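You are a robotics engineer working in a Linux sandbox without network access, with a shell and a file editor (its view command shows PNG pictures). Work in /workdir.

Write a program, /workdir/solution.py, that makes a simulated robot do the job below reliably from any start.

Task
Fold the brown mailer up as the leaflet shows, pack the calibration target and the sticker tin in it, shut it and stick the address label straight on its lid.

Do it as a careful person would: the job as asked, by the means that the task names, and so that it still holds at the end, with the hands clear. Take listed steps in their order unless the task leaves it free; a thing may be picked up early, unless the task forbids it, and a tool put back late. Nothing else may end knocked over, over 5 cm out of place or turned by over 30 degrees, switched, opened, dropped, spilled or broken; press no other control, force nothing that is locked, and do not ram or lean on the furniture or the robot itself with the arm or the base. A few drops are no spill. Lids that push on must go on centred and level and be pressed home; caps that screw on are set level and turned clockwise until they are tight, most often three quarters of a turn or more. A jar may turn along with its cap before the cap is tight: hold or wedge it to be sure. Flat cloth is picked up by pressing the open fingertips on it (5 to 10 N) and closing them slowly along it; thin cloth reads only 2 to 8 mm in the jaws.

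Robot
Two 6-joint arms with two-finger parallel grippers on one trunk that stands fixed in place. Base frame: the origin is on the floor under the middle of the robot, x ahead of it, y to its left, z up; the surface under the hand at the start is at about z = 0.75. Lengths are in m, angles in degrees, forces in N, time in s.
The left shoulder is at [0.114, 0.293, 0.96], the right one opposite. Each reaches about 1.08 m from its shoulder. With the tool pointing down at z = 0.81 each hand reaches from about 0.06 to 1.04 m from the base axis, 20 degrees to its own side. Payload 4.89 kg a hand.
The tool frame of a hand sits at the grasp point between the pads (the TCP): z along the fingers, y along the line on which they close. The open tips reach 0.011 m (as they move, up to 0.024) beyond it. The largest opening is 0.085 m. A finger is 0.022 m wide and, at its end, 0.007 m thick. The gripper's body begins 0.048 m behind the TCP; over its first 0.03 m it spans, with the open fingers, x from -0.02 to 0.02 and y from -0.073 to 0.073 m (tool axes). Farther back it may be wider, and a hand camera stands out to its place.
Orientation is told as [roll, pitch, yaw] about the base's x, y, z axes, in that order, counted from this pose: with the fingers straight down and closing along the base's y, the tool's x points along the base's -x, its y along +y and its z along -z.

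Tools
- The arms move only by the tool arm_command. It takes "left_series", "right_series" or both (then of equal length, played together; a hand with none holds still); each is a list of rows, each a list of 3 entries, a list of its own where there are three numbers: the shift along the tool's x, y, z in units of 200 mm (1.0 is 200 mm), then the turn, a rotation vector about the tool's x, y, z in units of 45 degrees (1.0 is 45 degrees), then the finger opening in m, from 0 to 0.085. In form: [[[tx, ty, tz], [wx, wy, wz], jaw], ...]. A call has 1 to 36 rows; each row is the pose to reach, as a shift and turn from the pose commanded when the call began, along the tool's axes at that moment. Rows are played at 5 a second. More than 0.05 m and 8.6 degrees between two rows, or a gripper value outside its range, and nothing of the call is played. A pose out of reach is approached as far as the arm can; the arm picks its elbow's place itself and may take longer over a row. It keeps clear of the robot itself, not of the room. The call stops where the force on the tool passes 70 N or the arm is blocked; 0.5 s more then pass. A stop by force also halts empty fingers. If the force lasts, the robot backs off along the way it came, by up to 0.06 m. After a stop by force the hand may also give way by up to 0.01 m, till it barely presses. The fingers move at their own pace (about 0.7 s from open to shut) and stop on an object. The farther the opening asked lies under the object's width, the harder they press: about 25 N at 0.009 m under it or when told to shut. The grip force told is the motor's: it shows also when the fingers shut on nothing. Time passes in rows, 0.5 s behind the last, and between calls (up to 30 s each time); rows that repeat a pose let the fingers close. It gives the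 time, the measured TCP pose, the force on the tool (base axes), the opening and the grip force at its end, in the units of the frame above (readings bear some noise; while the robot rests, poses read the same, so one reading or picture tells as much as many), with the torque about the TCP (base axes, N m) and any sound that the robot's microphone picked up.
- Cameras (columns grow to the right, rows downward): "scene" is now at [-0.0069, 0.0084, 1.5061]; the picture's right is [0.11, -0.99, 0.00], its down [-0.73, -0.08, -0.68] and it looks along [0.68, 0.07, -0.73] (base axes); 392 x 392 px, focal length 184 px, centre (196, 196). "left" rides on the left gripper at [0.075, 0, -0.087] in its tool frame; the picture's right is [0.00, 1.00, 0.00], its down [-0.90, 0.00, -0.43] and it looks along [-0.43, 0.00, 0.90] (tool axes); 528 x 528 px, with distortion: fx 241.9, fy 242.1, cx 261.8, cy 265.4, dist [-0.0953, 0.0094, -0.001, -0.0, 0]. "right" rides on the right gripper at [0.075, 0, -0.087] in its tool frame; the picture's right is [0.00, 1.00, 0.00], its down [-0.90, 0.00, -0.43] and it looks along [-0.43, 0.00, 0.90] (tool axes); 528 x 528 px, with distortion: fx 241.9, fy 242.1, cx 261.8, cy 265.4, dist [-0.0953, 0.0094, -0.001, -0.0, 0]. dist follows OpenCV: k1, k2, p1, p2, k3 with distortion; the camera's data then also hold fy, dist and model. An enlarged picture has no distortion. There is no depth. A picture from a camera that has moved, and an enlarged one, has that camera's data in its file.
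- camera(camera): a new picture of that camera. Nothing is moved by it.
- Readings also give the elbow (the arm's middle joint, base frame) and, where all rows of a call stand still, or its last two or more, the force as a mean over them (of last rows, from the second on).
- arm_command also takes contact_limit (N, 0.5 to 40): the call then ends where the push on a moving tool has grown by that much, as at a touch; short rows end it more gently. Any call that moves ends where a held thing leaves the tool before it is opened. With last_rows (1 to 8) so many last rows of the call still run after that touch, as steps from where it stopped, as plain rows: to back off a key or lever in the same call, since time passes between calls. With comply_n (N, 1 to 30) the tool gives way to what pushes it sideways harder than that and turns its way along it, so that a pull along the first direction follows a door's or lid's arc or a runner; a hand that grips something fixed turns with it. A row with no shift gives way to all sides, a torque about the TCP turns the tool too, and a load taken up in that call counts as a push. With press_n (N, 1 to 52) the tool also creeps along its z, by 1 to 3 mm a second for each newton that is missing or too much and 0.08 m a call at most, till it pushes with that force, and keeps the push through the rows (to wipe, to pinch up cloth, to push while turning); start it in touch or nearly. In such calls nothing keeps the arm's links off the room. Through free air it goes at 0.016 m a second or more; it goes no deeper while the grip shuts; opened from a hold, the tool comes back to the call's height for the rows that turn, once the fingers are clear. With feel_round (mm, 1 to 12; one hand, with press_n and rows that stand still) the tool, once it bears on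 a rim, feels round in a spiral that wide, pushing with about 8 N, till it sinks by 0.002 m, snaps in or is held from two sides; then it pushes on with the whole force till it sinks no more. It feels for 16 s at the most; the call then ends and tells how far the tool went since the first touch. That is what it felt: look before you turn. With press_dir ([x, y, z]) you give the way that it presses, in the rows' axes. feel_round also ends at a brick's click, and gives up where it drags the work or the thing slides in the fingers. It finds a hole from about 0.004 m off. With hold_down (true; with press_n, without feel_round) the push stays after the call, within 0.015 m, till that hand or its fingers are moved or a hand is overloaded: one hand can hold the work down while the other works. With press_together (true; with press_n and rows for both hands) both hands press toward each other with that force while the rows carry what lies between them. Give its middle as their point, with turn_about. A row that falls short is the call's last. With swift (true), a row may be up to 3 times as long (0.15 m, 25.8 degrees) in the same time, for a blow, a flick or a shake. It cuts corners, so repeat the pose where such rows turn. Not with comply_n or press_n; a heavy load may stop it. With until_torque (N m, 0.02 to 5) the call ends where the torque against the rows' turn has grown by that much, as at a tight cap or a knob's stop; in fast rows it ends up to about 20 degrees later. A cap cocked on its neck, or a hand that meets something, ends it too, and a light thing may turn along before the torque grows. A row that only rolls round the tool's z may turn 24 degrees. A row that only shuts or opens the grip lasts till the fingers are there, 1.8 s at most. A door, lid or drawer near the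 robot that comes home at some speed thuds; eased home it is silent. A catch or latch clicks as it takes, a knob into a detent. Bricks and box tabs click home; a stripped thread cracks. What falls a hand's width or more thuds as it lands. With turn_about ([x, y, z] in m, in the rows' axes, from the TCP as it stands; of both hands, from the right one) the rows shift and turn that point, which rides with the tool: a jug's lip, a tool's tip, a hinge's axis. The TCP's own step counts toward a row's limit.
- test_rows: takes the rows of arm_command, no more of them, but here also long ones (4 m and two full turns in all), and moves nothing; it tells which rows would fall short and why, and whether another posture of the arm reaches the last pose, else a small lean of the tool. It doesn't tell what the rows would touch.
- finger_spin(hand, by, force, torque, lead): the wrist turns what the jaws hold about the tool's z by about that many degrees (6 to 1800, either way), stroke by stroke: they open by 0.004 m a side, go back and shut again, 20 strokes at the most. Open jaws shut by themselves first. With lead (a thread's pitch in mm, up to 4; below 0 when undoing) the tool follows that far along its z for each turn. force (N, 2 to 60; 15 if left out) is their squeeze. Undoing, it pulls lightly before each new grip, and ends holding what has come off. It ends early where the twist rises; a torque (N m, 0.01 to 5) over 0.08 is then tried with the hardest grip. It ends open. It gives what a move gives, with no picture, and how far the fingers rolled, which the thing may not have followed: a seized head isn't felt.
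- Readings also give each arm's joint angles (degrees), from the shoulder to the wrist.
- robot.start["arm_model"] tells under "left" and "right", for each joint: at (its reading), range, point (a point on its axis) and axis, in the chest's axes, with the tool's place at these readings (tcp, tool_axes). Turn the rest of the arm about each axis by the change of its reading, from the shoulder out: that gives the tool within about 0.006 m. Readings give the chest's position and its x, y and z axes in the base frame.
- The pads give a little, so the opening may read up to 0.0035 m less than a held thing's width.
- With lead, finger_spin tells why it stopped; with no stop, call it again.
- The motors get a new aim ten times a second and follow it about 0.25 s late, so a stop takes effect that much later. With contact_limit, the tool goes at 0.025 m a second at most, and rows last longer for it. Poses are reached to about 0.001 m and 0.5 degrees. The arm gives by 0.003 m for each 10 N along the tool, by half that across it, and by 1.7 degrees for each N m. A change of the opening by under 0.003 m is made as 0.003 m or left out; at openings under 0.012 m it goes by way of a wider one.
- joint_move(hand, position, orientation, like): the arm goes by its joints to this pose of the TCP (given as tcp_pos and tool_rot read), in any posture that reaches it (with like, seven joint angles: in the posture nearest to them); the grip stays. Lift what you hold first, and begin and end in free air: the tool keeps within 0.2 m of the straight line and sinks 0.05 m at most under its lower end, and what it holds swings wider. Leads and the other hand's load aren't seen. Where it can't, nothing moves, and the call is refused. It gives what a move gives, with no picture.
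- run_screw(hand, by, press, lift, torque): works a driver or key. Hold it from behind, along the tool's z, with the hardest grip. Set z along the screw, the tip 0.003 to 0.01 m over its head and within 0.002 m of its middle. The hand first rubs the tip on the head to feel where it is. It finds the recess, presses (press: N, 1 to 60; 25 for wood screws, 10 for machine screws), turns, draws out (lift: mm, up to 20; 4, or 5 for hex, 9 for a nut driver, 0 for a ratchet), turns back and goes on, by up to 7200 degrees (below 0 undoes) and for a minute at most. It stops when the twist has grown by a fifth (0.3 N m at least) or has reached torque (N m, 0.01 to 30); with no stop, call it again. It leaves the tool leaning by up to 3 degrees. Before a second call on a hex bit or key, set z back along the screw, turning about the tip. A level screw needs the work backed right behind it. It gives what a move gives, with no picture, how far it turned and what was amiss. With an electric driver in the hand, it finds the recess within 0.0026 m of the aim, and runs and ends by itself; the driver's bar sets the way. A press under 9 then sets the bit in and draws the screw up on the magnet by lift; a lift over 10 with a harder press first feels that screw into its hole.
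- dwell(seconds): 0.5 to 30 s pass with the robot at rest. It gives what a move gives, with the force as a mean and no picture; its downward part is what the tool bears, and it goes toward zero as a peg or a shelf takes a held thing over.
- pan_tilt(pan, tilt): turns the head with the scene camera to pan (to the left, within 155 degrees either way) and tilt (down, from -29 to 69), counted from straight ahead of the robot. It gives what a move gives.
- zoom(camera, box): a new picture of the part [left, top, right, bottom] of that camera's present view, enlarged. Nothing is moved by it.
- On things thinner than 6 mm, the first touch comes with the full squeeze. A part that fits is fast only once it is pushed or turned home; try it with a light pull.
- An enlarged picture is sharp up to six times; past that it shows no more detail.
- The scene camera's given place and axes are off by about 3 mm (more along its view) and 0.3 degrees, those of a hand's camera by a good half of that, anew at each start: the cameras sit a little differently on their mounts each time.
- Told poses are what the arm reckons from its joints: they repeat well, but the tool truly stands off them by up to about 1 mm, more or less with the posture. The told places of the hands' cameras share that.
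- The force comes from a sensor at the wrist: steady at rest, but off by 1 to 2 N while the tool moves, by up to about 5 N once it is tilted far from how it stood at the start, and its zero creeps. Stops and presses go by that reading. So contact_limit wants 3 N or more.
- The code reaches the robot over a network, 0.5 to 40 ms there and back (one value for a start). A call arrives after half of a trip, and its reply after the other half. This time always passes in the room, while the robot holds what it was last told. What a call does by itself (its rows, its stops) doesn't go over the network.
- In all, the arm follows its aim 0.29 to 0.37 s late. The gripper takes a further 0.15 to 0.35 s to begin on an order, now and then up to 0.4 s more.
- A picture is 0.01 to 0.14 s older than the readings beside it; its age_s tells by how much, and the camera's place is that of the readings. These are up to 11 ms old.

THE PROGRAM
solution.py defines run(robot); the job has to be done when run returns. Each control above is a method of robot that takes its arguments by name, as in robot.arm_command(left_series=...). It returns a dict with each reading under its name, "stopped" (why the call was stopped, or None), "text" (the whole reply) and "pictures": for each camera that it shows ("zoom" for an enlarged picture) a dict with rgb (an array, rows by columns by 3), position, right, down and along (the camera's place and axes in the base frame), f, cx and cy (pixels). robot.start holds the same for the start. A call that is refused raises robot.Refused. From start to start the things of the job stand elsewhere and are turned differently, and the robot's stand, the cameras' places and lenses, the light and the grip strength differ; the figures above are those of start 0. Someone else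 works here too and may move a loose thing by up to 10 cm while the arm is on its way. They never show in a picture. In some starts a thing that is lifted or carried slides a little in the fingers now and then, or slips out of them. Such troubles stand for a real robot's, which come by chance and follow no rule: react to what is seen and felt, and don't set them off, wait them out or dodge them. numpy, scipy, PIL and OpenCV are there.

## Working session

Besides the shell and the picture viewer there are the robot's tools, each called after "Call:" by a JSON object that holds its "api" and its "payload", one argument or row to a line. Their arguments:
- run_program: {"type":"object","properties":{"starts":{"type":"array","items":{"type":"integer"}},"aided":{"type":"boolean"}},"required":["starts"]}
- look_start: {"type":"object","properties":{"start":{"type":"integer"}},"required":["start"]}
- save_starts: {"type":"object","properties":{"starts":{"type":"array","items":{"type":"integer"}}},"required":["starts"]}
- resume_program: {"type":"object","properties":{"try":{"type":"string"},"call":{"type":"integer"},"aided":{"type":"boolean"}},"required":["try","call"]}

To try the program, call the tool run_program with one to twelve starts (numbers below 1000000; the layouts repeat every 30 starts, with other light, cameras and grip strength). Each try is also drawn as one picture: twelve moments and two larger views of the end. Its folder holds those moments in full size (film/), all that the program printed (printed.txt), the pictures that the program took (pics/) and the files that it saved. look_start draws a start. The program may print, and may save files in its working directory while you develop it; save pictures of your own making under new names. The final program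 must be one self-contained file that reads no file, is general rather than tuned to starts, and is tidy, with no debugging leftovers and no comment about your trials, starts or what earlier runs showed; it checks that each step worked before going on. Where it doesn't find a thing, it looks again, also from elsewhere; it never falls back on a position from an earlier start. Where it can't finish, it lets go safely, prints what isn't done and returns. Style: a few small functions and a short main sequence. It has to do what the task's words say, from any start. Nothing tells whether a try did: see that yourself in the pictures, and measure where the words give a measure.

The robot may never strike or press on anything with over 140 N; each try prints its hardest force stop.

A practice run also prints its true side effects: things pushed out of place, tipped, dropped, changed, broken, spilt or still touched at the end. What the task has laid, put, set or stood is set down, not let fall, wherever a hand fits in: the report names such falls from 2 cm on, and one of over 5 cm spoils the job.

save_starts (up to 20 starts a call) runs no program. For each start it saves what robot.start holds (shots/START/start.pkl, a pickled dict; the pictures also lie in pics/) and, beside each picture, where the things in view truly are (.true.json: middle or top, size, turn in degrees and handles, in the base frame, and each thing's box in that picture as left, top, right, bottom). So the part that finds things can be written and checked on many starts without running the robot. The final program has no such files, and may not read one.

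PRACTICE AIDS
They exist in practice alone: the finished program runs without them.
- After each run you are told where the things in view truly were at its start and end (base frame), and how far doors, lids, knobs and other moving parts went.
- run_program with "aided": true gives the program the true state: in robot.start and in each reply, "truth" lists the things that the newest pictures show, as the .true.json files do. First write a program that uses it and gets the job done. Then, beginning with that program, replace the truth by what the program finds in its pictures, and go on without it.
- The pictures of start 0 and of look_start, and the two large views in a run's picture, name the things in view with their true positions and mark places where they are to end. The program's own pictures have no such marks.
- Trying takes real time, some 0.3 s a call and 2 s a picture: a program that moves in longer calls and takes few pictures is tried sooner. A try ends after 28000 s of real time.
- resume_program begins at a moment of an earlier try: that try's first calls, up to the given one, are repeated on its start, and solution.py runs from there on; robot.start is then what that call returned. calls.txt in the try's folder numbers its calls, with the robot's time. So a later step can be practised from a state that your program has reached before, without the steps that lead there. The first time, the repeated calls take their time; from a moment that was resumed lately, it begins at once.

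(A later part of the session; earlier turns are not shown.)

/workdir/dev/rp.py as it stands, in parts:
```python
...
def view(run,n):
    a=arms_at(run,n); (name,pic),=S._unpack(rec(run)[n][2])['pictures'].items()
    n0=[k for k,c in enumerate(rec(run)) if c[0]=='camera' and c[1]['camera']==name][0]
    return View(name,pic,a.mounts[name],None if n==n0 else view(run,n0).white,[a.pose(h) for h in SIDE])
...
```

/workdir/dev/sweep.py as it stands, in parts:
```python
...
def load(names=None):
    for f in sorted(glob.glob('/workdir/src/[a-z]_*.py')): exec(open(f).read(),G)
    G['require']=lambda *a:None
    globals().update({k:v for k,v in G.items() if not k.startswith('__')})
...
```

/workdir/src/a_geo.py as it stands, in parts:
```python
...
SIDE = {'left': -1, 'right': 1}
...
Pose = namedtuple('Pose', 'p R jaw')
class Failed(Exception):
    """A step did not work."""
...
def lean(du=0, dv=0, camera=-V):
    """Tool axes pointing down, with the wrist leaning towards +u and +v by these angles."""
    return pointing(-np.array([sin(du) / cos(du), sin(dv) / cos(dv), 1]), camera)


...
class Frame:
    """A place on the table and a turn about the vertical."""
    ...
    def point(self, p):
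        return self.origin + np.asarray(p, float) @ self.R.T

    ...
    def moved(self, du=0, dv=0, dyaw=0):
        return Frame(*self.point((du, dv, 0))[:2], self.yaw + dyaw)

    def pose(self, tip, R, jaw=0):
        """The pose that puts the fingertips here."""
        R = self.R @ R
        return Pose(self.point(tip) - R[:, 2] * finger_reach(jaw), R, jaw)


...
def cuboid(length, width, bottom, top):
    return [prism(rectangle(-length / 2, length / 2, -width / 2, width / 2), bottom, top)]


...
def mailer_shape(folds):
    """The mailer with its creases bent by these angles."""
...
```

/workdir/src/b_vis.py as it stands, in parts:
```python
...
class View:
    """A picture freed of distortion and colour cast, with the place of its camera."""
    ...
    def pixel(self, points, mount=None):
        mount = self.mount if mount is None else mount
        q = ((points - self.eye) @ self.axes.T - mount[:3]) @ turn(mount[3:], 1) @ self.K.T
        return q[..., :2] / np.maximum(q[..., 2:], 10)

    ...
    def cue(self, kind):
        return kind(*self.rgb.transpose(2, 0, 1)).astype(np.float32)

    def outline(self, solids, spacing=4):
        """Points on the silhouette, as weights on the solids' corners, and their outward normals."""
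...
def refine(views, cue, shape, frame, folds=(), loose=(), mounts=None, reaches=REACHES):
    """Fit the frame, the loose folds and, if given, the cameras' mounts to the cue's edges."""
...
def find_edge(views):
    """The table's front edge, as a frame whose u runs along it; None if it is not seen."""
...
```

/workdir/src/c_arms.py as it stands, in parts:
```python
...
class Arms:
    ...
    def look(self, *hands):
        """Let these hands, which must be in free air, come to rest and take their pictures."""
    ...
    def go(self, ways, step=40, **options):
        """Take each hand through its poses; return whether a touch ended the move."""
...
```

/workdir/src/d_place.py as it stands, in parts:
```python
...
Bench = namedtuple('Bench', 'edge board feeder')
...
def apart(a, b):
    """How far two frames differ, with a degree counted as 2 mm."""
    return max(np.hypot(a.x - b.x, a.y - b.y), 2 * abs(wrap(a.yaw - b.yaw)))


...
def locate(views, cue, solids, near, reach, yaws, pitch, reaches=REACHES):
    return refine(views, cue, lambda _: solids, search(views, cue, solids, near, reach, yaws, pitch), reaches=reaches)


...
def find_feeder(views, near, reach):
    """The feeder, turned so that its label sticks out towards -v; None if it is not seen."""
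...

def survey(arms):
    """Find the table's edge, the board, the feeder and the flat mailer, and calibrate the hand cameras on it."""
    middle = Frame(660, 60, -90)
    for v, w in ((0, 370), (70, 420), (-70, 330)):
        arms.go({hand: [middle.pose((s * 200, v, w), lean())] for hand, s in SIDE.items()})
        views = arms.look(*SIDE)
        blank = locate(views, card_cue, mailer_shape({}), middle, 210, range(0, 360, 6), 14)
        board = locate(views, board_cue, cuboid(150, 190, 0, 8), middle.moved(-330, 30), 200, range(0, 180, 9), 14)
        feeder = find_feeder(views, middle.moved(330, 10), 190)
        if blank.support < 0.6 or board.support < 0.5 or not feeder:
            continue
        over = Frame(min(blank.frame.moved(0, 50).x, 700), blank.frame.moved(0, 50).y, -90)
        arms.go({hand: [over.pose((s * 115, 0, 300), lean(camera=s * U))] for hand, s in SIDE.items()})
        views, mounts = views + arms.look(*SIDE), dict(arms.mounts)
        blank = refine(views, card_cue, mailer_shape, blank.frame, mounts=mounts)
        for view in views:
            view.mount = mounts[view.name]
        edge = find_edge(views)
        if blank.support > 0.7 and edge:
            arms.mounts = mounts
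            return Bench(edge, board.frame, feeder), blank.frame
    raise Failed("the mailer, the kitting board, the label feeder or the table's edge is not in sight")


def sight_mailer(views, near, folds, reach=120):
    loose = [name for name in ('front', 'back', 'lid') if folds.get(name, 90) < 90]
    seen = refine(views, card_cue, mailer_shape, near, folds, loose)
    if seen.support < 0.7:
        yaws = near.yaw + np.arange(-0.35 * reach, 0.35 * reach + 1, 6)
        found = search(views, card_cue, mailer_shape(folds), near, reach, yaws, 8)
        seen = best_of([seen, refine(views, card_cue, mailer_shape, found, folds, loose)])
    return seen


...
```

```bash
cd /workdir; python3 - <<'E'
from PIL import Image
import glob
fs=['004_left','005_right','008_left','009_right','013_left','014_right']
W=Image.new('RGB',(528*3,528*2))
for i,f in enumerate(fs):
    W.paste(Image.open(f'runs/073_start207/pics/{f}.png'),((i//2)*528,(i%2)*528))
W.save('/tmp/s207.png')
E
cat runs/073_start207/pics/004_left.json; cat src/c_arms.py
```

```text
{"position": [0.5853, 0.2588, 1.231], "right": [-0.0022, 1.0, 0.0004], "down": [0.9038, 0.0017, 0.4281], "along": [0.4281, 0.0014, -0.9038], "f": 241.9, "cx": 261.8, "cy": 265.4, "fy": 242.1, "dist": [-0.0953, 0.0094, -0.001, -0.0, 0], "model": "radial", "age_s": 0.033}# ---------------------------------------------------------------- the robot

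class Arms:
    """Moves the hands through poses of the base frame and keeps the latest readings."""

    def __init__(self, robot):
        self.robot, self.state, self.clicked, self.trail = robot, dict(robot.start), False, []
        self.aim = {hand: self.pose(hand) for hand in SIDE}
        self.mounts, self.whites = {hand: np.zeros(6) for hand in SIDE}, {}

    def pose(self, hand):
        R = Rotation.from_euler('xyz', self.state[f'{hand}_tool_rot'], degrees=True).as_matrix() @ DOWN
        jaw = np.clip(self.state[f'{hand}_width'] * 1000, 0, 85)
        return Pose(np.array(self.state[f'{hand}_tcp_pos']) * 1000, R, jaw)

    def tip(self, hand):
        pose = self.pose(hand)
        return pose.p + pose.R[:, 2] * finger_reach(pose.jaw)

    def force(self, hand):
        return np.array(self.state[f'{hand}_wrist_force'])

    def pinches_card(self, hand):
        return 1.5 < self.pose(hand).jaw < 5

    def wait(self, seconds):
        self.state.update(self.robot.dwell(seconds=seconds))

    def resync(self, hand):
        self.aim[hand] = self.pose(hand)._replace(jaw=self.aim[hand].jaw)

    def look(self, *hands):
        """Let these hands, which must be in free air, come to rest and take their pictures."""
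        self.wait(0.5)
        for hand in hands:
            self.resync(hand)
        views = [View(hand, self.robot.camera(camera=hand)['pictures'][hand], self.mounts[hand], self.whites.get(hand),
                      [self.pose(h) for h in SIDE]) for hand in hands]
        self.whites = {**{view.name: view.white for view in views}, **self.whites}
        return views

    def rows(self, hand, way, step):
        rows, last = [], self.aim[hand]
        for pose in way:
            spin = Rotation.from_matrix(last.R.T @ pose.R).as_rotvec(degrees=True)
            count = max(1, int(np.ceil(max(np.linalg.norm(pose.p - last.p) / step, np.linalg.norm(spin) / 8) - 1e-6)))
            rows += [Pose(last.p + (pose.p - last.p) * t, last.R @ turn(spin, t), pose.jaw)
                     for t in np.arange(1, count + 1) / count]
            last = pose
        return rows

    def play(self, rows, **options):
        """Play up to 36 rows; return how many are done with and whether a touch ended them."""
        for hand, poses in rows.items():
            p, R, _ = self.aim[hand]
            options[f'{hand}_series'] = [[((pose.p - p) @ R / 200).tolist(),
                                          (Rotation.from_matrix(R.T @ pose.R).as_rotvec(degrees=True) / 45).tolist(),
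                                          float(pose.jaw) / 1000] for pose in poses]
        reply = self.robot.arm_command(**options)
        self.state.update(reply)
        self.clicked |= 'click' in reply['text']
        stop = reply['stopped'] or ''
        short = re.findall(r'as the arm can: row (\d+).*?short by ([\d.]+) m and ([\d.]+) deg', reply['text'])
        ends = [int(row) - 1 for row in re.findall(r'in row (\d+)', stop) + [row for row, *_ in short]]
        done = min(ends, default=len(poses))
        self.trail += [{**self.aim, **{hand: rows[hand][k] for hand in rows}} for k in range(done)]
        for hand, poses in rows.items():
            self.aim[hand] = poses[min(done, len(poses) - 1)]
            if stop or short:
                self.resync(hand)
        touched = 'contact_limit' in options and 'force' in stop
        require(all(float(gap) < 0.01 and float(angle) < 2 for _, gap, angle in short), 'a pose is out of reach')
        require(not stop or touched or 'held thing' in stop, f'the arm was stopped ({stop})')
        return done + bool(short), touched

    def go(self, ways, step=40, **options):
        """Take each hand through its poses; return whether a touch ended the move."""
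        rows = {hand: self.rows(hand, way, step) for hand, way in ways.items()}
        count, done = max(map(len, rows.values())), 0
        rows = {hand: poses + poses[-1:] * (count - len(poses)) for hand, poses in rows.items()}
        for _ in range(count + 2):
            played, touched = self.play({hand: poses[done:done + 36] for hand, poses in rows.items()}, **options)
            done += played
            if touched or done >= count:
                return touched
        raise Failed('the arm does not get on')

    def move(self, hand, *way, **options):
        return self.go({hand: way}, **options)

    def attempt(self, step, *args):
        """Do a step; if it fails, take both hands back the way they came. Return whether it went through."""
        self.trail = [dict(self.aim)]
        try:
            step(self, *args)
            return True
        except (Failed, self.robot.Refused) as trouble:
            print(f'Backing out because {trouble}.')
            self.go({hand: [aims[hand] for aims in self.trail[::-1]] for hand in SIDE})
            return False

    def hold_down(self, hand, f, u, v, R, force):
        """Pin the card lying here to the table with the shut fingertips."""
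        w = 3 - (TIP @ R.T)[:, 2].min()
        self.move(hand, f.pose((u, v, w + 30), R), f.pose((u, v, w + 3), R))
        self.move(hand, f.pose((u, v, w - 8), R), step=4, contact_limit=6)
        aim = self.aim[hand]
        z = aim.R[:, 2]
        self.move(hand, *[shifted(aim, -0.2 * force * z[2] * z * (1, 1, 0))] * 5,
                  press_n=force, hold_down=True, press_dir=(-aim.R[2]).tolist())
        give = aim.R @ ((0.15, 0.15, 0.3) * (self.force(hand) @ aim.R))
        self.aim[hand] = aim._replace(p=self.pose(hand).p - give)
        require(self.force(hand)[2] > force / 2, 'the hand does not pin the card')
```

View /tmp/s207.png

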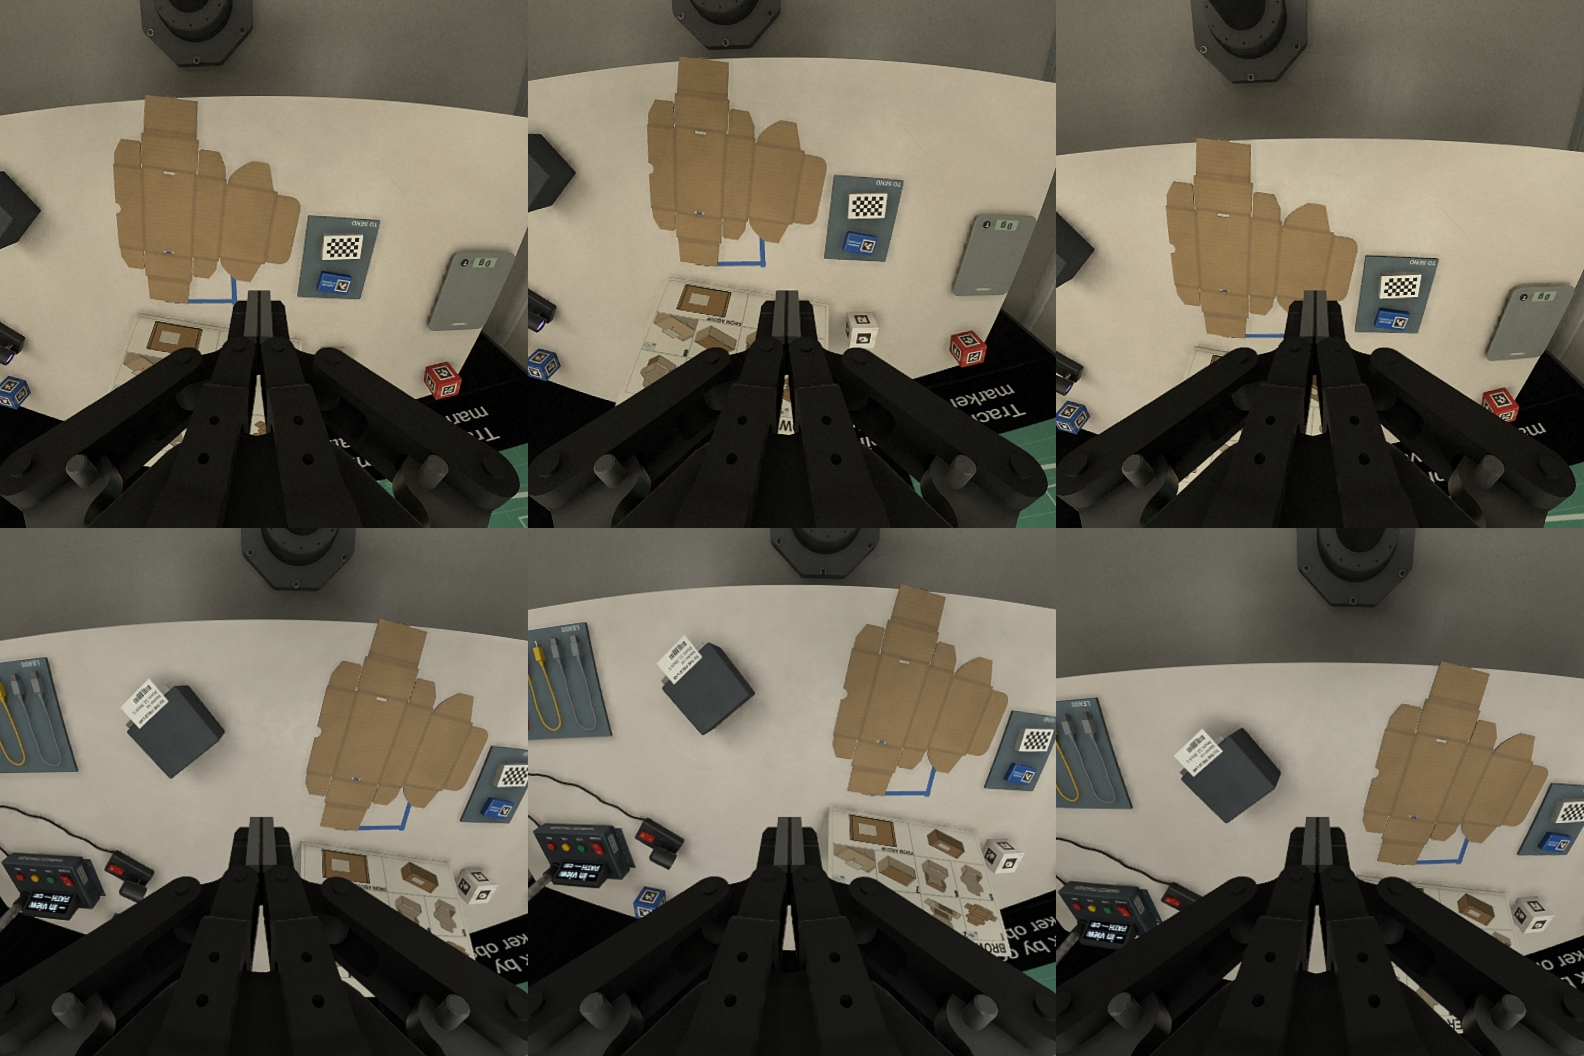

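```bash
cd /workdir; cat > dev/pv.py <<'E'
import json,glob,sys,os
os.environ['OMP_NUM_THREADS']='1'
from PIL import Image
for f in sorted(glob.glob('/workdir/src/[a-z]_*.py')): exec(open(f).read())
np.set_printoptions(precision=2,suppress=True,linewidth=200)
def pic(path):
    d=json.load(open(path+'.json')); d['rgb']=np.array(Image.open(path+'.png').convert('RGB')); return d
def hand_pose(d,jaw=0):
    # tool axes from the camera's axes
    A=np.array([d['right'],d['down'],d['along']]).T
    B=np.array([[0,1,0],[-0.9038,0,-0.4281],[-0.4281,0,0.9038]]).T
    R=A@B.T
    return Pose(np.array(d['position'])*1000-R@np.array([75,0,-87.]),R,jaw)
def pair(run,k,whites={}):
    fs=[f[:-4] for f in sorted(glob.glob(f'/workdir/runs/{run}/pics/*.png')) if not f.split('/')[-1].startswith('000')][2*k:2*k+2]
    ds=[pic(f) for f in fs]; H=[hand_pose(d) for d in ds]
    return [View(f.split('_')[-1],d,np.zeros(6),whites.get(f.split('_')[-1]),H) for f,d in zip(fs,ds)]
def draw(view,solids,cue=None,k=1):
    im=np.clip(view.rgb*200,0,255).astype(np.uint8) if cue is None else np.dstack([view.cue(cue)*255]*3).astype(np.uint8)
    im[view.clear<.5]=im[view.clear<.5]//2+np.array([60,0,0],np.uint8)
    im=cv2.resize(im,None,fx=k,fy=k,interpolation=cv2.INTER_CUBIC)
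    if solids:
        w,n=view.outline(solids)
        for q in (view.pixel(w@np.vstack(solids))+.5)*k-.5: cv2.circle(im,(int(round(q[0])),int(round(q[1]))),1,(0,255,0),-1)
    return im
E
cat > /tmp/t.py <<'E'
exec(open('/workdir/dev/pv.py').read())
middle = Frame(660, 60, -90)
ims=[]
for k in range(3):
    views=pair('073_start207',k)
    blank = locate(views, card_cue, mailer_shape({}), middle, 210, range(0, 360, 6), 14)
    board = locate(views, board_cue, cuboid(150, 190, 0, 8), middle.moved(-330, 30), 200, range(0, 180, 9), 14)
    fe = locate(views, dark_cue, cuboid(120, 118, 0, 75), middle.moved(330, 10), 190, range(0, 90, 9), 12)
    for n,s in (('blank',blank),('board',board),('feeder',fe)): print(k,n,round(s.frame.x),round(s.frame.y),round(s.frame.yaw,1),round(s.support,2))
    print([v.white for v in views])
    if k==0:
        for v in views:
            ims.append(np.hstack([draw(v,[s.frame.point(x) for x in sh],c) for s,sh,c in ((blank,mailer_shape({}),card_cue),(board,cuboid(150,190,0,8),board_cue),(fe,cuboid(120,118,0,75),dark_cue))]))
Image.fromarray(np.vstack(ims)).save('/tmp/c207.png')
E
python3 /tmp/t.py
```

```text
0 blank 699 77 351.3 0.44
0 board 800 422 87.1 0.71
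0 feeder 667 -294 36.5 0.62
[array([182.54, 170.36, 145.8 ], dtype=float32), array([174.85, 166.91, 151.16], dtype=float32)]
1 blank 699 71 351.1 0.55
1 board 799 422 87.1 0.73
1 feeder 667 -293 36.6 0.61
[array([183.18, 170.99, 146.37], dtype=float32), array([179.91, 171.55, 155.47], dtype=float32)]
2 blank 700 79 351.6 0.52
2 board 800 422 86.9 0.64
2 feeder 668 -294 36.3 0.61
[array([194.79, 182.22, 156.22], dtype=float32), array([174.31, 166.48, 150.75], dtype=float32)]
```

View /tmp/c207.png

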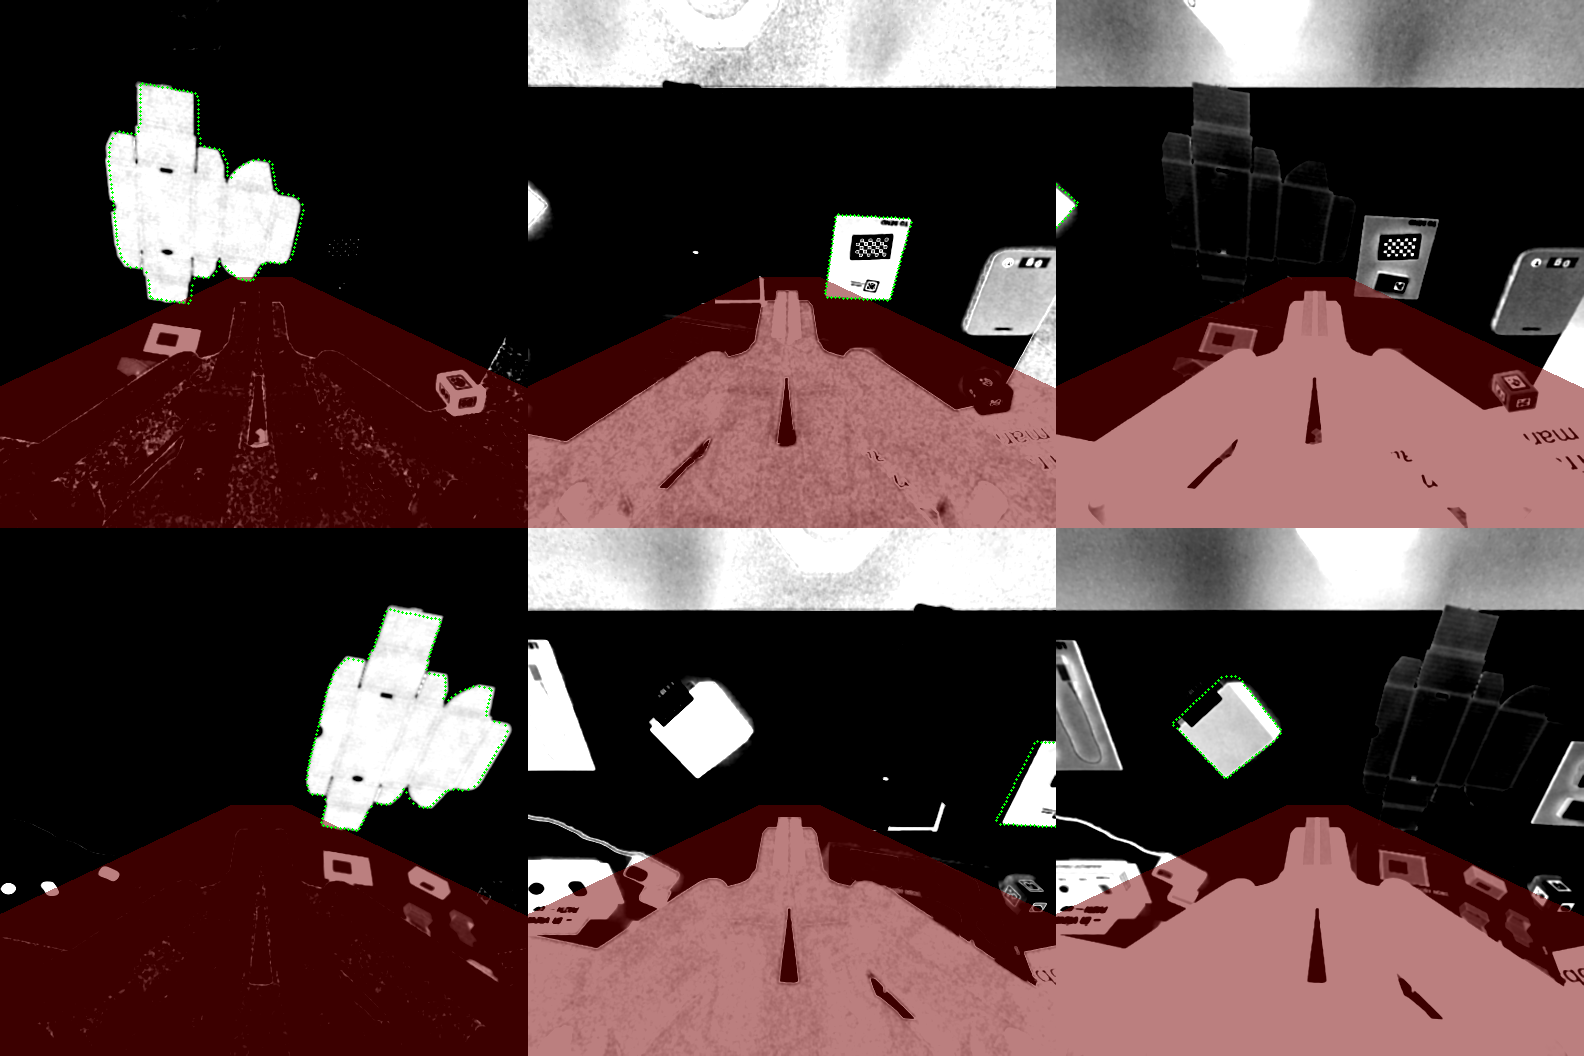

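```bash
cd /workdir; cat > /tmp/t.py <<'E'
exec(open('/workdir/dev/pv.py').read())
from multiprocessing import Pool
middle = Frame(660, 60, -90)
def one(run):
    try:
        views=pair(run,0)
        blank = locate(views, card_cue, mailer_shape({}), middle, 210, range(0, 360, 6), 14)
        board = locate(views, board_cue, cuboid(150, 190, 0, 8), middle.moved(-330, 30), 200, range(0, 180, 9), 14)
        fe = locate(views, dark_cue, cuboid(120, 118, 0, 75), middle.moved(330, 10), 190, range(0, 90, 9), 12)
        mounts={h:np.zeros(6) for h in SIDE}
        b2=refine(views,card_cue,mailer_shape,blank.frame,mounts=mounts)
        m1=dict(mounts)
        V=views+pair(run,1,{v.name:v.white for v in views})
        mounts={h:np.zeros(6) for h in SIDE}
        b3=refine(V,card_cue,mailer_shape,blank.frame,mounts=mounts)
        for v in V: v.mount=mounts[v.name]
        board2 = locate(V, board_cue, cuboid(150, 190, 0, 8), middle.moved(-330, 30), 200, range(0, 180, 9), 14)
        fe2 = locate(V[:2], dark_cue, cuboid(120, 118, 0, 75), middle.moved(330, 10), 190, range(0, 90, 9), 12)
        return f'{run:14s} blank {blank.support:.2f} {b2.support:.2f} {b3.support:.2f} board {board.support:.2f} {board2.support:.2f} d{apart(board.frame,board2.frame):.0f} feeder {fe.support:.2f} {fe2.support:.2f} d{apart(fe.frame,fe2.frame):.0f} {mounts["left"]} {mounts["right"]}'
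    except Exception as e: return f'{run} {e!r}'
runs=[os.path.basename(r) for r in sorted(glob.glob('/workdir/runs/07[023]_start*')+glob.glob('/workdir/runs/06[5-9]_start*'))]
for l in Pool(2).imap(one,runs): print(l,flush=True)
E
time python3 /tmp/t.py
```

```text
065_start27    blank 0.18 0.18 0.18 board 0.00 0.00 d20 feeder 0.64 0.64 d0 [0. 0. 0. 0. 0. 0.] [-0.    0.06 -0.1  -0.    0.    0.  ]
066_start27    blank 0.30 0.31 0.31 board 0.02 0.02 d6 feeder 0.00 0.00 d0 [ 0.1   0.08 -0.04 -0.    0.    0.  ] [ 0.03 -0.11 -0.01  0.    0.   -0.  ]
067_start27    blank 0.20 0.19 0.19 board 0.00 0.00 d0 feeder 0.64 0.64 d0 [0. 0. 0. 0. 0. 0.] [-0.    0.03 -0.04 -0.    0.    0.  ]
068_start27    blank 0.19 0.20 0.20 board 0.00 0.00 d0 feeder 0.58 0.64 d3 [0. 0. 0. 0. 0. 0.] [-0.    0.05 -0.08 -0.    0.    0.  ]
070_start27    blank 0.14 0.17 0.15 board 0.63 0.67 d1 feeder 0.18 0.17 d4 [ 0.21 -0.55 -0.08  0.03  0.01  0.01] [-0.21  0.43  0.16 -0.02 -0.02  0.01]
072_start29    blank 0.86 0.97 0.97 board 0.95 0.96 d3 feeder 0.63 0.60 d7 [-0.06 -0.11 -1.91  0.02 -0.04  0.02] [ 0.33  0.5   6.21 -0.03  0.07 -0.03]
072_start67    blank 0.93 0.95 0.95 board 0.95 0.97 d2 feeder 0.69 0.67 d1 [-0.08  1.14  3.27 -0.02  0.   -0.02] [ 0.23  0.75 -0.06 -0.02  0.02  0.07]
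072_start74    blank 0.70 0.97 0.96 board 0.90 0.97 d4 feeder 0.46 0.63 d3 [ 0.5   3.41  0.4  -0.02  0.03  0.02] [ 0.36 -0.41  0.02  0.03  0.27  0.02]
072_start76    blank 0.91 0.95 0.96 board 0.75 0.97 d2 feeder 0.64 0.64 d1 [-0.37 -0.14 -0.23  0.09 -0.07  0.  ] [ 0.5   0.2  -0.5   0.    0.1   0.03]
072_start89    blank 0.94 0.93 0.96 board 0.81 0.94 d2 feeder 0.63 0.63 d2 [-0.27  0.11  0.13 -0.   -0.03  0.  ] [ 0.13 -0.14 -0.27  0.02  0.21  0.03]
072_start91    blank 0.94 0.96 0.96 board 0.95 0.97 d1 feeder 0.62 0.69 d1 [-0.08 -0.24  2.32  0.08 -0.02  0.21] [-0.14  0.66  0.3  -0.05 -0.04  0.04]
073_start204   blank 0.95 0.95 0.95 board 0.90 0.96 d0 feeder 0.62 0.62 d1 [-0.25  0.18  0.35 -0.01 -0.13  0.05] [-0.17 -0.92  0.13  0.03 -0.02  0.02]
073_start205   blank 0.60 0.95 0.96 board 0.80 0.97 d3 feeder 0.57 0.68 d3 [-0.33  2.22  0.66 -0.01 -0.22  0.01] [ 0.32  0.01 -5.61  0.01  0.03  0.03]
073_start206   blank 0.95 0.96 0.96 board 0.91 0.95 d3 feeder 0.62 0.68 d1 [-0.64 -1.16 -2.11  0.04 -0.04 -0.02] [-0.14 -0.25  0.51  0.02 -0.04 -0.01]
073_start207   blank 0.44 0.95 0.96 board 0.71 0.98 d1 feeder 0.62 0.70 d5 [ 0.12 -0.12  6.12  0.03  0.03 -0.01] [-0.12  0.05 12.94  0.01 -0.04  0.01]
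073_start208   blank 0.91 0.94 0.95 board 0.84 0.97 d2 feeder 0.62 0.62 d4 [-0.42  0.11  2.53 -0.01 -0.08  0.01] [ 0.2  -0.49  1.99  0.03  0.31  0.  ]
073_start209   blank 0.92 0.94 0.97 board 0.91 0.96 d4 feeder 0.62 0.61 d3 [-1.77  0.17  4.57 -0.01 -0.03  0.01] [ 0.41 -0.75  5.98  0.02  0.1   0.02]
073_start210   blank 0.91 0.95 0.96 board 0.92 0.97 d2 feeder 0.61 0.67 d1 [-1.43 -0.37  0.24  0.04 -0.04  0.02] [ 0.25  0.07  0.84 -0.02  0.02  0.14]
073_start211   blank 0.91 0.96 0.97 board 0.95 0.97 d5 feeder 0.69 0.69 d1 [-0.13 -0.15  5.4   0.03 -0.27  0.01] [-0.17 -0.38 -0.21  0.05 -0.02  0.01]
073_start212   blank 0.95 0.96 0.96 board 0.96 0.98 d1 feeder 0.66 0.68 d1 [ 0.11 -0.16 -1.58  0.02 -0.04 -0.01] [ 0.06 -0.46  0.44  0.04  0.01 -0.01]
073_start213   blank 0.85 0.89 0.92 board 0.96 0.98 d2 feeder 0.62 0.63 d4 [-0.74  0.03  1.38 -0.   -0.03 -0.02] [ 0.73  1.76  4.44 -0.02  0.04  0.01]
073_start214   blank 0.95 0.96 0.95 board 0.96 0.97 d1 feeder 0.62 0.71 d1 [-0.18 -0.12  2.79  0.02 -0.02  0.04] [-0.66 -0.39 -1.32  0.04 -0.01 -0.01]
073_start215   blank 0.72 0.93 0.94 board 0.70 0.98 d5 feeder 0.63 0.63 d2 [-0.44 -0.19  0.22  0.04 -0.21  0.  ] [ 0.92  1.86 -0.44 -0.02  0.04  0.05]
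real	0m43.333s
user	1m22.224s
sys	0m0.399s
```

```bash
cd /workdir; python3 - <<'E'
import sys; sys.path.insert(0,'/workdir/dev')
p='src/d_place.py'; s=open(p).read()
a=s.index('def survey(arms):'); b=s.index('def sight_mailer(')
s=s[:a]+'''def calibrate(arms, views, frame):
    """Fit the hand cameras' mounts to the flat mailer in these views; return its sighting and the mounts."""
    mounts = dict(arms.mounts)
    return refine(views, card_cue, mailer_shape, frame, mounts=mounts), mounts


def survey(arms):
    """Find the flat mailer, calibrate the hand cameras on it, and find the board, the feeder and the table's edge."""
    middle = Frame(660, 60, -90)
    for v, w in ((0, 370), (70, 420), (-70, 330)):
        arms.go({hand: [middle.pose((s * 200, v, w), lean())] for hand, s in SIDE.items()})
        wide = arms.look(*SIDE)
        blank = locate(wide, card_cue, mailer_shape({}), middle, 210, range(0, 360, 6), 14)
        if calibrate(arms, wide, blank.frame)[0].support < 0.6:
            continue
        over = Frame(min(blank.frame.moved(0, 50).x, 700), blank.frame.moved(0, 50).y, -90)
        arms.go({hand: [over.pose((s * 115, 0, 300), lean(camera=s * U))] for hand, s in SIDE.items()})
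        views = wide + arms.look(*SIDE)
        blank, mounts = calibrate(arms, views, blank.frame)
        for view in views:
            view.mount = mounts[view.name]
        board = locate(wide, board_cue, cuboid(150, 190, 0, 8), middle.moved(-330, 30), 200, range(0, 180, 9), 14)
        feeder, edge = find_feeder(wide, middle.moved(330, 10), 190), find_edge(views)
        if blank.support > 0.7 and board.support > 0.5 and feeder and edge:
            arms.mounts = mounts
            return Bench(edge, board.frame, feeder), blank.frame
    raise Failed("the mailer, the kitting board, the label feeder or the table's edge is not in sight")


'''+s[b:]
open(p,'w').write(s)
E
cat src/e_fold.py src/f_pack.py
```

```text
# ---------------------------------------------------------------- folding the tray

def wall_push(f, R, crease, outward, angle, r):
    """Fingertips behind a wall that stands at this angle, r from its crease."""
    along, push = outward * cos(angle) + W * sin(angle), W * cos(angle) - outward * sin(angle)
    return f.pose(against(crease + along * r - 1.5 * push, push, R), R)


def raise_front_wall(arms, f):
    """Lift the overhanging front wall from below and overbend it, since it springs back."""
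    R = lean(24, -24)

    def at(angle, r=None):
        r = r or 48 + 11 * ramp(angle, 40, -9) + 6 * ramp(angle, 40, 130)
        return wall_push(f, R, np.array([25, -51.5, 1.5]), -V, angle, r)

    arms.go({'left': [f.pose((15, 28, 90), lean(0, 25))],
             'right': [f.pose((32, -135, 60), R), f.pose((32, -120, -19), R)]})
    arms.hold_down('left', f, 15, 28, lean(0, 25), 25)
    arms.move('right', *map(at, [*range(-9, 130, 6), 132]), *[shifted(at(132), -W * d) for d in (5, 10, 14, 17, 19)])
    arms.wait(8)
    arms.move('right', *[at(a, 43) for a in (135, 120, 100, 80, 65)], f.pose((45, -85, 90), R))
    arms.move('left', f.pose((15, 35, 40), lean(0, 25)), f.pose((-30, 45, 110), lean(0, 15)))


def crease_back_wall(arms, f):
    """Pin the back wall and tip the base up by the front wall; with the base down again, the lid stands clear."""
    def grip(tip, jaw=0, r=9):
        angle = min(tip + 85, 125)
        along = W * sin(angle) - V * cos(angle)
        crease = np.array([45, 51.5 - 103 * cos(tip), 1.5 + 103 * sin(tip)])
        return f.pose(crease + along * r, pointing(-along * cos(20) - U * sin(20), U), jaw)

    R, base_down = lean(-25, 25, -U), [grip(tip, 70) for tip in range(40, -1, -8)]
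    arms.go({'left': [f.pose((-45, 96, 60), R)], 'right': [grip(40, 70, 85)]})
    arms.hold_down('left', f, -45, 96, R, 15)
    for _ in range(3):
        arms.move('right', grip(40, 70, 85), *base_down, *[grip(0)] * 5)
        require(arms.pinches_card('right'), 'the front wall does not stand')
        arms.move('right', *map(grip, range(5, 86, 5)))
        arms.wait(5)
        if arms.pinches_card('right'):
            arms.move('right', *map(grip, range(80, 39, -5)))
            break
        arms.move('right', grip(85, 70, 85))
    arms.go({'right': base_down[:1] * 4,
             'left': [f.pose((-60, 110, 40), R), f.pose((-190, 190, 100), lean(-45, 0, -U))]})
    arms.move('right', *base_down, base_down[-1], grip(0, 70, 85))


def raise_back_wall(arms, f):
    """Lift the back wall by its lid, then overbend it."""
    def at(angle, r):
        k = ramp(angle, 50, 120)
        return wall_push(f, lean(20 * k - 45, 20 * k, -U), np.array([35 * k - 55, 51.5, 1.5]), V, angle, r)

    R, aside = lean(25, 0, U), lean(-45, 0, -U)
    arms.go({'left': [f.pose((-150, 222, 60), aside), at(17, 180)], 'right': [f.pose((150, -20, 100), R)]})
    arms.hold_down('right', f, 160, 5, R, 25)
    arms.move('left', *[at(a, 180) for a in range(24, 123, 6)])
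    arms.move('left', at(125, 150), at(127, 110), at(128, 75), at(131, 50), step=20)
    arms.move('left', *[at(a, 33 / cos(180 - a)) for a in (136, 141, 146, 151, 156, 160)])
    arms.wait(8)
    arms.move('left', at(138, 46), at(126, 60), at(122, 120), *[at(a, 180) for a in (115, 105, 97, 89, 81, 73)],
              f.pose((-190, 150, 160), aside))
    arms.move('right', f.pose((160, 5, 40), R), f.pose((150, -50, 100), R))


def wall_pinch(f, hand, w, jaw, v=-51.5):
    s = SIDE[hand]
    return f.pose((s * (50 + 0.27 * (w - 25)), v, w), lean(s * 15, 0, s * U), jaw)


def hold_front_wall(arms, f, station, hand, *steps):
    """The other hand sets the front wall upright and the mailer on its station, and holds on during the steps."""
    holder = OTHER[hand]
    arms.move(holder, wall_pinch(f, holder, 95, 50, -58))
    arms.move(holder, wall_pinch(f, holder, 25, 50, -58), wall_pinch(f, holder, 25, 50),
              *[wall_pinch(f, holder, 25, 0)] * 3, step=25)
    require(arms.pinches_card(holder), 'the front wall is not in the fingers')
    arms.move(holder, wall_pinch(station, holder, 25, 0), step=10)
    require(arms.pinches_card(holder), 'the front wall has left the fingers')
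    for step in steps:
        step(arms, station, hand)
    arms.move(holder, *[wall_pinch(station, holder, 25, 45)] * 2, wall_pinch(station, holder, 25, 45, -56),
              wall_pinch(station, holder, 100, 45, -56))


def flap_push(f, R, s, end, crease, angle):
    """Fingertips behind an upright flap on side s that is bent in by this angle from the front (-1) or back (1)."""
    along, push = s * U * cos(angle) - end * V * sin(angle), -s * U * sin(angle) - end * V * cos(angle)
    tip = against(np.array(crease) + along * (38 - 4 * ramp(angle, 40, 110)) - 1.5 * push, push, R)
    return f.pose((*tip[:2], crease[2]), R)


def fold_ears(arms, f, hand):
    s = SIDE[hand]

    def at(end, angle, w=19):
        tilt = s * (1 - ramp(angle, 40, 110))
        return flap_push(f, lean(48 * tilt, -25) if end > 0 else lean(25 * tilt), s, end, (85 * s, 55 * end, w), angle)

    behind = [f.pose((s * 165, 90, 110), lean(s * 25, -20)), f.pose((s * 148, 90, 23), lean(s * 42, -25)), at(1, -22)]
    for end, way_in in ((1, behind), (-1, [at(-1, -25, 85), at(-1, -25)])):
        arms.move(hand, *way_in, *[at(end, a) for a in [*range(-10, 151, 10), *[160] * 9, 140, 120]], at(end, 120, 85))


def right_back_wall(arms, f, hand):
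    """Push the back wall upright, so that its ears lie low enough for the side walls to close over them."""
    s = SIDE[hand]
    R = lean(s * 45, 20, s * U)
    arms.move(hand, f.pose((s * 185, 30, 130), lean(s * 30)),
              *[f.pose((s * u, v, 120), R) for u, v in ((165, 125), (105, 125), (105, 80))])
    arms.move(hand, *[f.pose((s * 105, 52, 120), R)] * 3, step=10)
    arms.move(hand, f.pose((s * 105, 75, 120), R), f.pose((s * 175, 85, 125), R),
              f.pose((s * 185, 20, 120), lean(s * 30, -20)))


def astride(f, hand, inner, outer, w, tilt=0):
    """Open fingers across a side wall, their tips this far out; they may be tilted outwards about the outer tip."""
    s, half = SIDE[hand], (outer - inner) / 2
    return f.pose((s * (outer - half * cos(tilt)), -5, w + half * sin(tilt)), lean(s * tilt, -8), 2 * half)


def raise_side_wall(arms, f, hand):
    """Get under the overhanging corner of the side flap, lift it and push its inner part over the ears."""
    s = SIDE[hand]
    R = lean(s * 42, -8 * ramp(f.x, 420, 500))

    def lift(angle):
        r = 113 - 18 * ramp(angle, 0, 85)
        return f.pose((s * (88.3 + r * cos(angle) + 12 * sin(angle)), 40 * ramp(angle, 20, 80) - 45,
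                       1.5 + r * sin(angle) - 12 * cos(angle)), R)

    def over(u, w, tilt):
        tip = against((s * u, -5, w), -0.8 * s * U - 0.6 * W, lean(s * tilt, -8))
        return f.pose((tip[0], -5, tip[2]), lean(s * tilt, -8))

    arms.move(hand, f.pose((s * 205, -45, 110), R), f.pose((s * 230, -50, 20), R))
    arms.move(hand, f.pose((s * 230, -47, -20), R), f.pose((s * 203, -45, -20), R), step=20)
    arms.move(hand, *map(lift, [*range(0, 31, 5), *range(36, 91, 6)]))
    arms.move(hand, *[over(*a) for a in ((84, 92, 30), (74, 89, 18), (65, 82, 8), (58, 73, 0), (55, 66, 0))], step=8)
    arms.move(hand, *[astride(f, hand, 56, outer, 66) for outer in (66, 76, 86, 98, 98)])
    arms.move(hand, astride(f, hand, 56, 98, 54), step=5)


def shove_side_wall(arms, f, hand):
    """Push a side wall that has sprung half open upright again, and get the fingers astride it."""
    arms.move(hand, astride(f, hand, 118, 160, 110, 35), astride(f, hand, 118, 160, 36, 35))
    arms.move(hand, astride(f, hand, 53, 95, 40, 35), astride(f, hand, 53, 95, 44), step=10)


def lock_side_wall(arms, f, hand):
    """Roll the inner wall down between the fingers, squeeze it to the outer one, ease off and press its tab home."""
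    s, R, jaws = SIDE[hand], lean(0, -8), partial(astride, f, hand)
    arms.move(hand, *[jaws(*a) for a in ((56, 95, 43), (57, 93, 33), (58, 92, 24), (59, 91, 16))], step=5)
    for inner, w in ((63, 17), (68, 19), (73, 21), (77, 23)):
        arms.move(hand, *[jaws(inner, 90.5, w)] * 2)
    arms.move(hand, *[f.pose((s * 84.9, -5, 23), R)] * 2)
    arms.move(hand, f.pose((s * 84.9, -5, 19), R), step=1)
    arms.move(hand, *[jaws(80, 89.8, 19)] * 3)
    arms.move(hand, *[jaws(70, 100, 19)] * 2)
    arms.move(hand, jaws(70, 100, 75), f.pose((s * 84, 0, 75), R), f.pose((s * 84, 0, 67), R))
    arms.move(hand, f.pose((s * 84, 0, 55), R), step=3, contact_limit=10)
    arms.move(hand, f.pose((s * 84, 0, 100), R))


def fold_side_wall(arms, mailer, hand, *first):
    """Fold it over the ears from where it is seen to be; once more if its tab is not heard to click home."""
    def stand_up(*args):
        flat, ajar = (misfit(mailer.views, mailer.frame, {**mailer.folds, **side_wall(hand, a)}) for a in (0, 56))
        (raise_side_wall if flat < ajar else shove_side_wall)(*args)

    arms.clicked = False
    for _ in range(2):
        mailer.fold(side_wall(hand), hold_front_wall, mailer.station, hand, *first, stand_up, lock_side_wall)
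        if arms.clicked:
            return


def fold_tray(arms, mailer):
    """Only the side walls need the mailer right at the edge, where the arms may be cramped by the trunk."""
    at_edge = mailer.station
    mailer.station = at_edge.moved(0, 50 * ramp(at_edge.x, 460, 360))
    mailer.find()
    mailer.fold({'front': 85}, raise_front_wall)
    mailer.fold({'back': 40, 'lid': 0}, crease_back_wall)
    mailer.fold({'back': 86}, raise_back_wall)
    for hand in SIDE:
        mailer.fold(ears(hand), hold_front_wall, mailer.station, hand, fold_ears)
    mailer.station = at_edge
    fold_side_wall(arms, mailer, 'right', right_back_wall)
    fold_side_wall(arms, mailer, 'left')
    mailer.folds.update(front=90, back=90)
    mailer.station = at_edge.moved(0, 53)


# ---------------------------------------------------------------- packing

Item = namedtuple('Item', 'name length width height cue slot')
TARGET = Item('calibration target', 80, 52, 16, ink_cue, -31)
TIN = Item('sticker tin', 70, 46, 17, tin_cue, 38)
GRIP = lean(0, -12)


def settle_checker(views, g, top):
    """The pattern looks much the same when turned or shifted by whole squares; take the placing that fits all of it."""
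    centres, signs = zip(*[((u + 4, v + 4, top), 1 if dark else -1) for u, v, dark in SQUARES])
    images = [(view, -np.log(view.rgb[..., 1] + 0.05)) for view in views]
    placings = [g.moved(u, v, yaw) for u in range(-24, 25, 4) for v in range(-24, 25, 4) for yaw in range(0, 360, 90)]
    return max(placings,
               key=lambda p: sum(sample(image, view.pixel(p.point(centres))) @ signs for view, image in images))


def sight_item(views, item, floor, near, reach, least=0.5):
    """The item's frame, with u along its long side, if it lies within reach of this place."""
    top = floor + item.height
    solids = checker_shape(top) if item is TARGET else cuboid(item.length - 1, item.width - 1, floor + 1, top - 1)
    seen = locate(views, item.cue, solids, near, reach, range(0, 180, 6), 4, (5, 4, 3))
    if item is TARGET:
        seen = refine(views, item.cue, lambda _: solids, settle_checker(views, seen.frame, top), reaches=(3, 3))
    return seen.frame if seen.support > least else None


def floor_under(place, bench):
    return 8 if clearance(place.origin + W, obstacles(bench)[:1]) < 0 else 0


def find_item(arms, item, places, bench):
    for place in places:
        arms.move('left', overhead(place, 200, 70))
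        found = sight_item(arms.look('left'), item, floor_under(place, bench), place, 130)
        if found:
            return found
    raise Failed(f'the {item.name} is not in sight')


def holds(arms, item):
    return abs(arms.pose('left').jaw - item.width) < 4 and arms.state['left_grip_force'] > 5


def pick(arms, item, place, bench):
    """Look again from close by, then take the item by its long sides; return whether it is held."""
    def at(w, gap):
        g = Frame(place.x, place.y, wrap(place.yaw, 180) - 90)
        return g.pose((0, 0, floor + w), GRIP, item.width)._replace(jaw=item.width + gap)

    floor = floor_under(place, bench)
    arms.move('left', at(120, 20), at(55, 20))
    place = sight_item(arms.look('left'), item, floor, place, 16)
    if not place:
        return False
    arms.move('left', at(32, 20))
    if not arms.move('left', at(5, 20), step=5, contact_limit=8):
        arms.move('left', *[at(5, -10)] * 3)
    arms.move('left', at(30, -10 if holds(arms, item) else 20))
    return holds(arms, item)


def put(arms, item, mailer):
    """Carry the held item low, see how it lies in the fingers and set it down; tilted, for the knuckles' sake."""
    def at(g, w, tilt=14):
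        return g.pose((0, 0, w), turn(V, -tilt * np.sign(item.slot)) @ GRIP, item.width)._replace(jaw=item.width - 10)

    f, beside = mailer.frame, mailer.frame.moved(-160, -25)
    arms.move('left', at(beside.moved(-60), 45, 0), at(beside, 45, 0))
    seen = sight_item(arms.look('left'), item, 40, beside, 24, least=0.35) or beside
    mailer.find(['right'])
    require(holds(arms, item), f'the {item.name} has left the fingers')
    require(apart(f, mailer.frame) < 8, 'the mailer is not where it was')
    slot = mailer.frame.moved(item.slot, 5 - beside.local(seen.origin)[1])
    arms.move('left', at(beside, 90, 0), at(slot, 90), at(slot, 80))
    require(not arms.move('left', at(slot, 28), step=5, contact_limit=6), f'the {item.name} has met something')
    arms.move('left', at(slot, 4), step=3, contact_limit=3)
    down = arms.aim['left']._replace(jaw=item.width + 6)
    arms.move('left', down, down, down, shifted(down, 20 * W), at(slot, 115)._replace(jaw=down.jaw))


def tip_back(arms, f, hand):
    """The hand on the front wall tips the mailer, so that what lies in it slides out of the tuck flap's way."""
    holder, pivot = OTHER[hand], f.point((0, 53, 0))
    p, R, jaw = arms.aim[holder]
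    tips = [turn(f.R @ U, -angle) for angle in (*range(5, 36, 5), *[35] * 5, *range(30, -1, -5))]
    arms.move(holder, *[Pose(pivot + tip @ (p - pivot), tip @ R, jaw) for tip in tips])


def sight_inside(item, mailer):
    """The item's middle in the mailer's frame, if it lies in there."""
    mailer.find()
    seen = sight_item(mailer.views, item, 3, mailer.frame, 56)
    place = seen and mailer.frame.local(seen.origin)
    return place if seen and abs(place[0]) < 70 and abs(place[1]) < 40 else None


def pack(arms, item, mailer, bench):
    places = [bench.board, mailer.station.moved(-210, -25),
              *[bench.board.moved(u, v) for u in (-90, 90) for v in (-90, 90)]]
    for _ in range(10):
        inside = None if holds(arms, item) else sight_inside(item, mailer)
        if inside is not None and inside[1] - item.length / 2 > -42:
            return
        mailer.place()
        if inside is not None:
            arms.attempt(hold_front_wall, mailer.frame, mailer.station, 'left', tip_back)
        elif holds(arms, item) or pick(arms, item, find_item(arms, item, places, bench), bench):
            arms.attempt(put, item, mailer)
    raise Failed(f'the {item.name} does not get into the mailer')
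```

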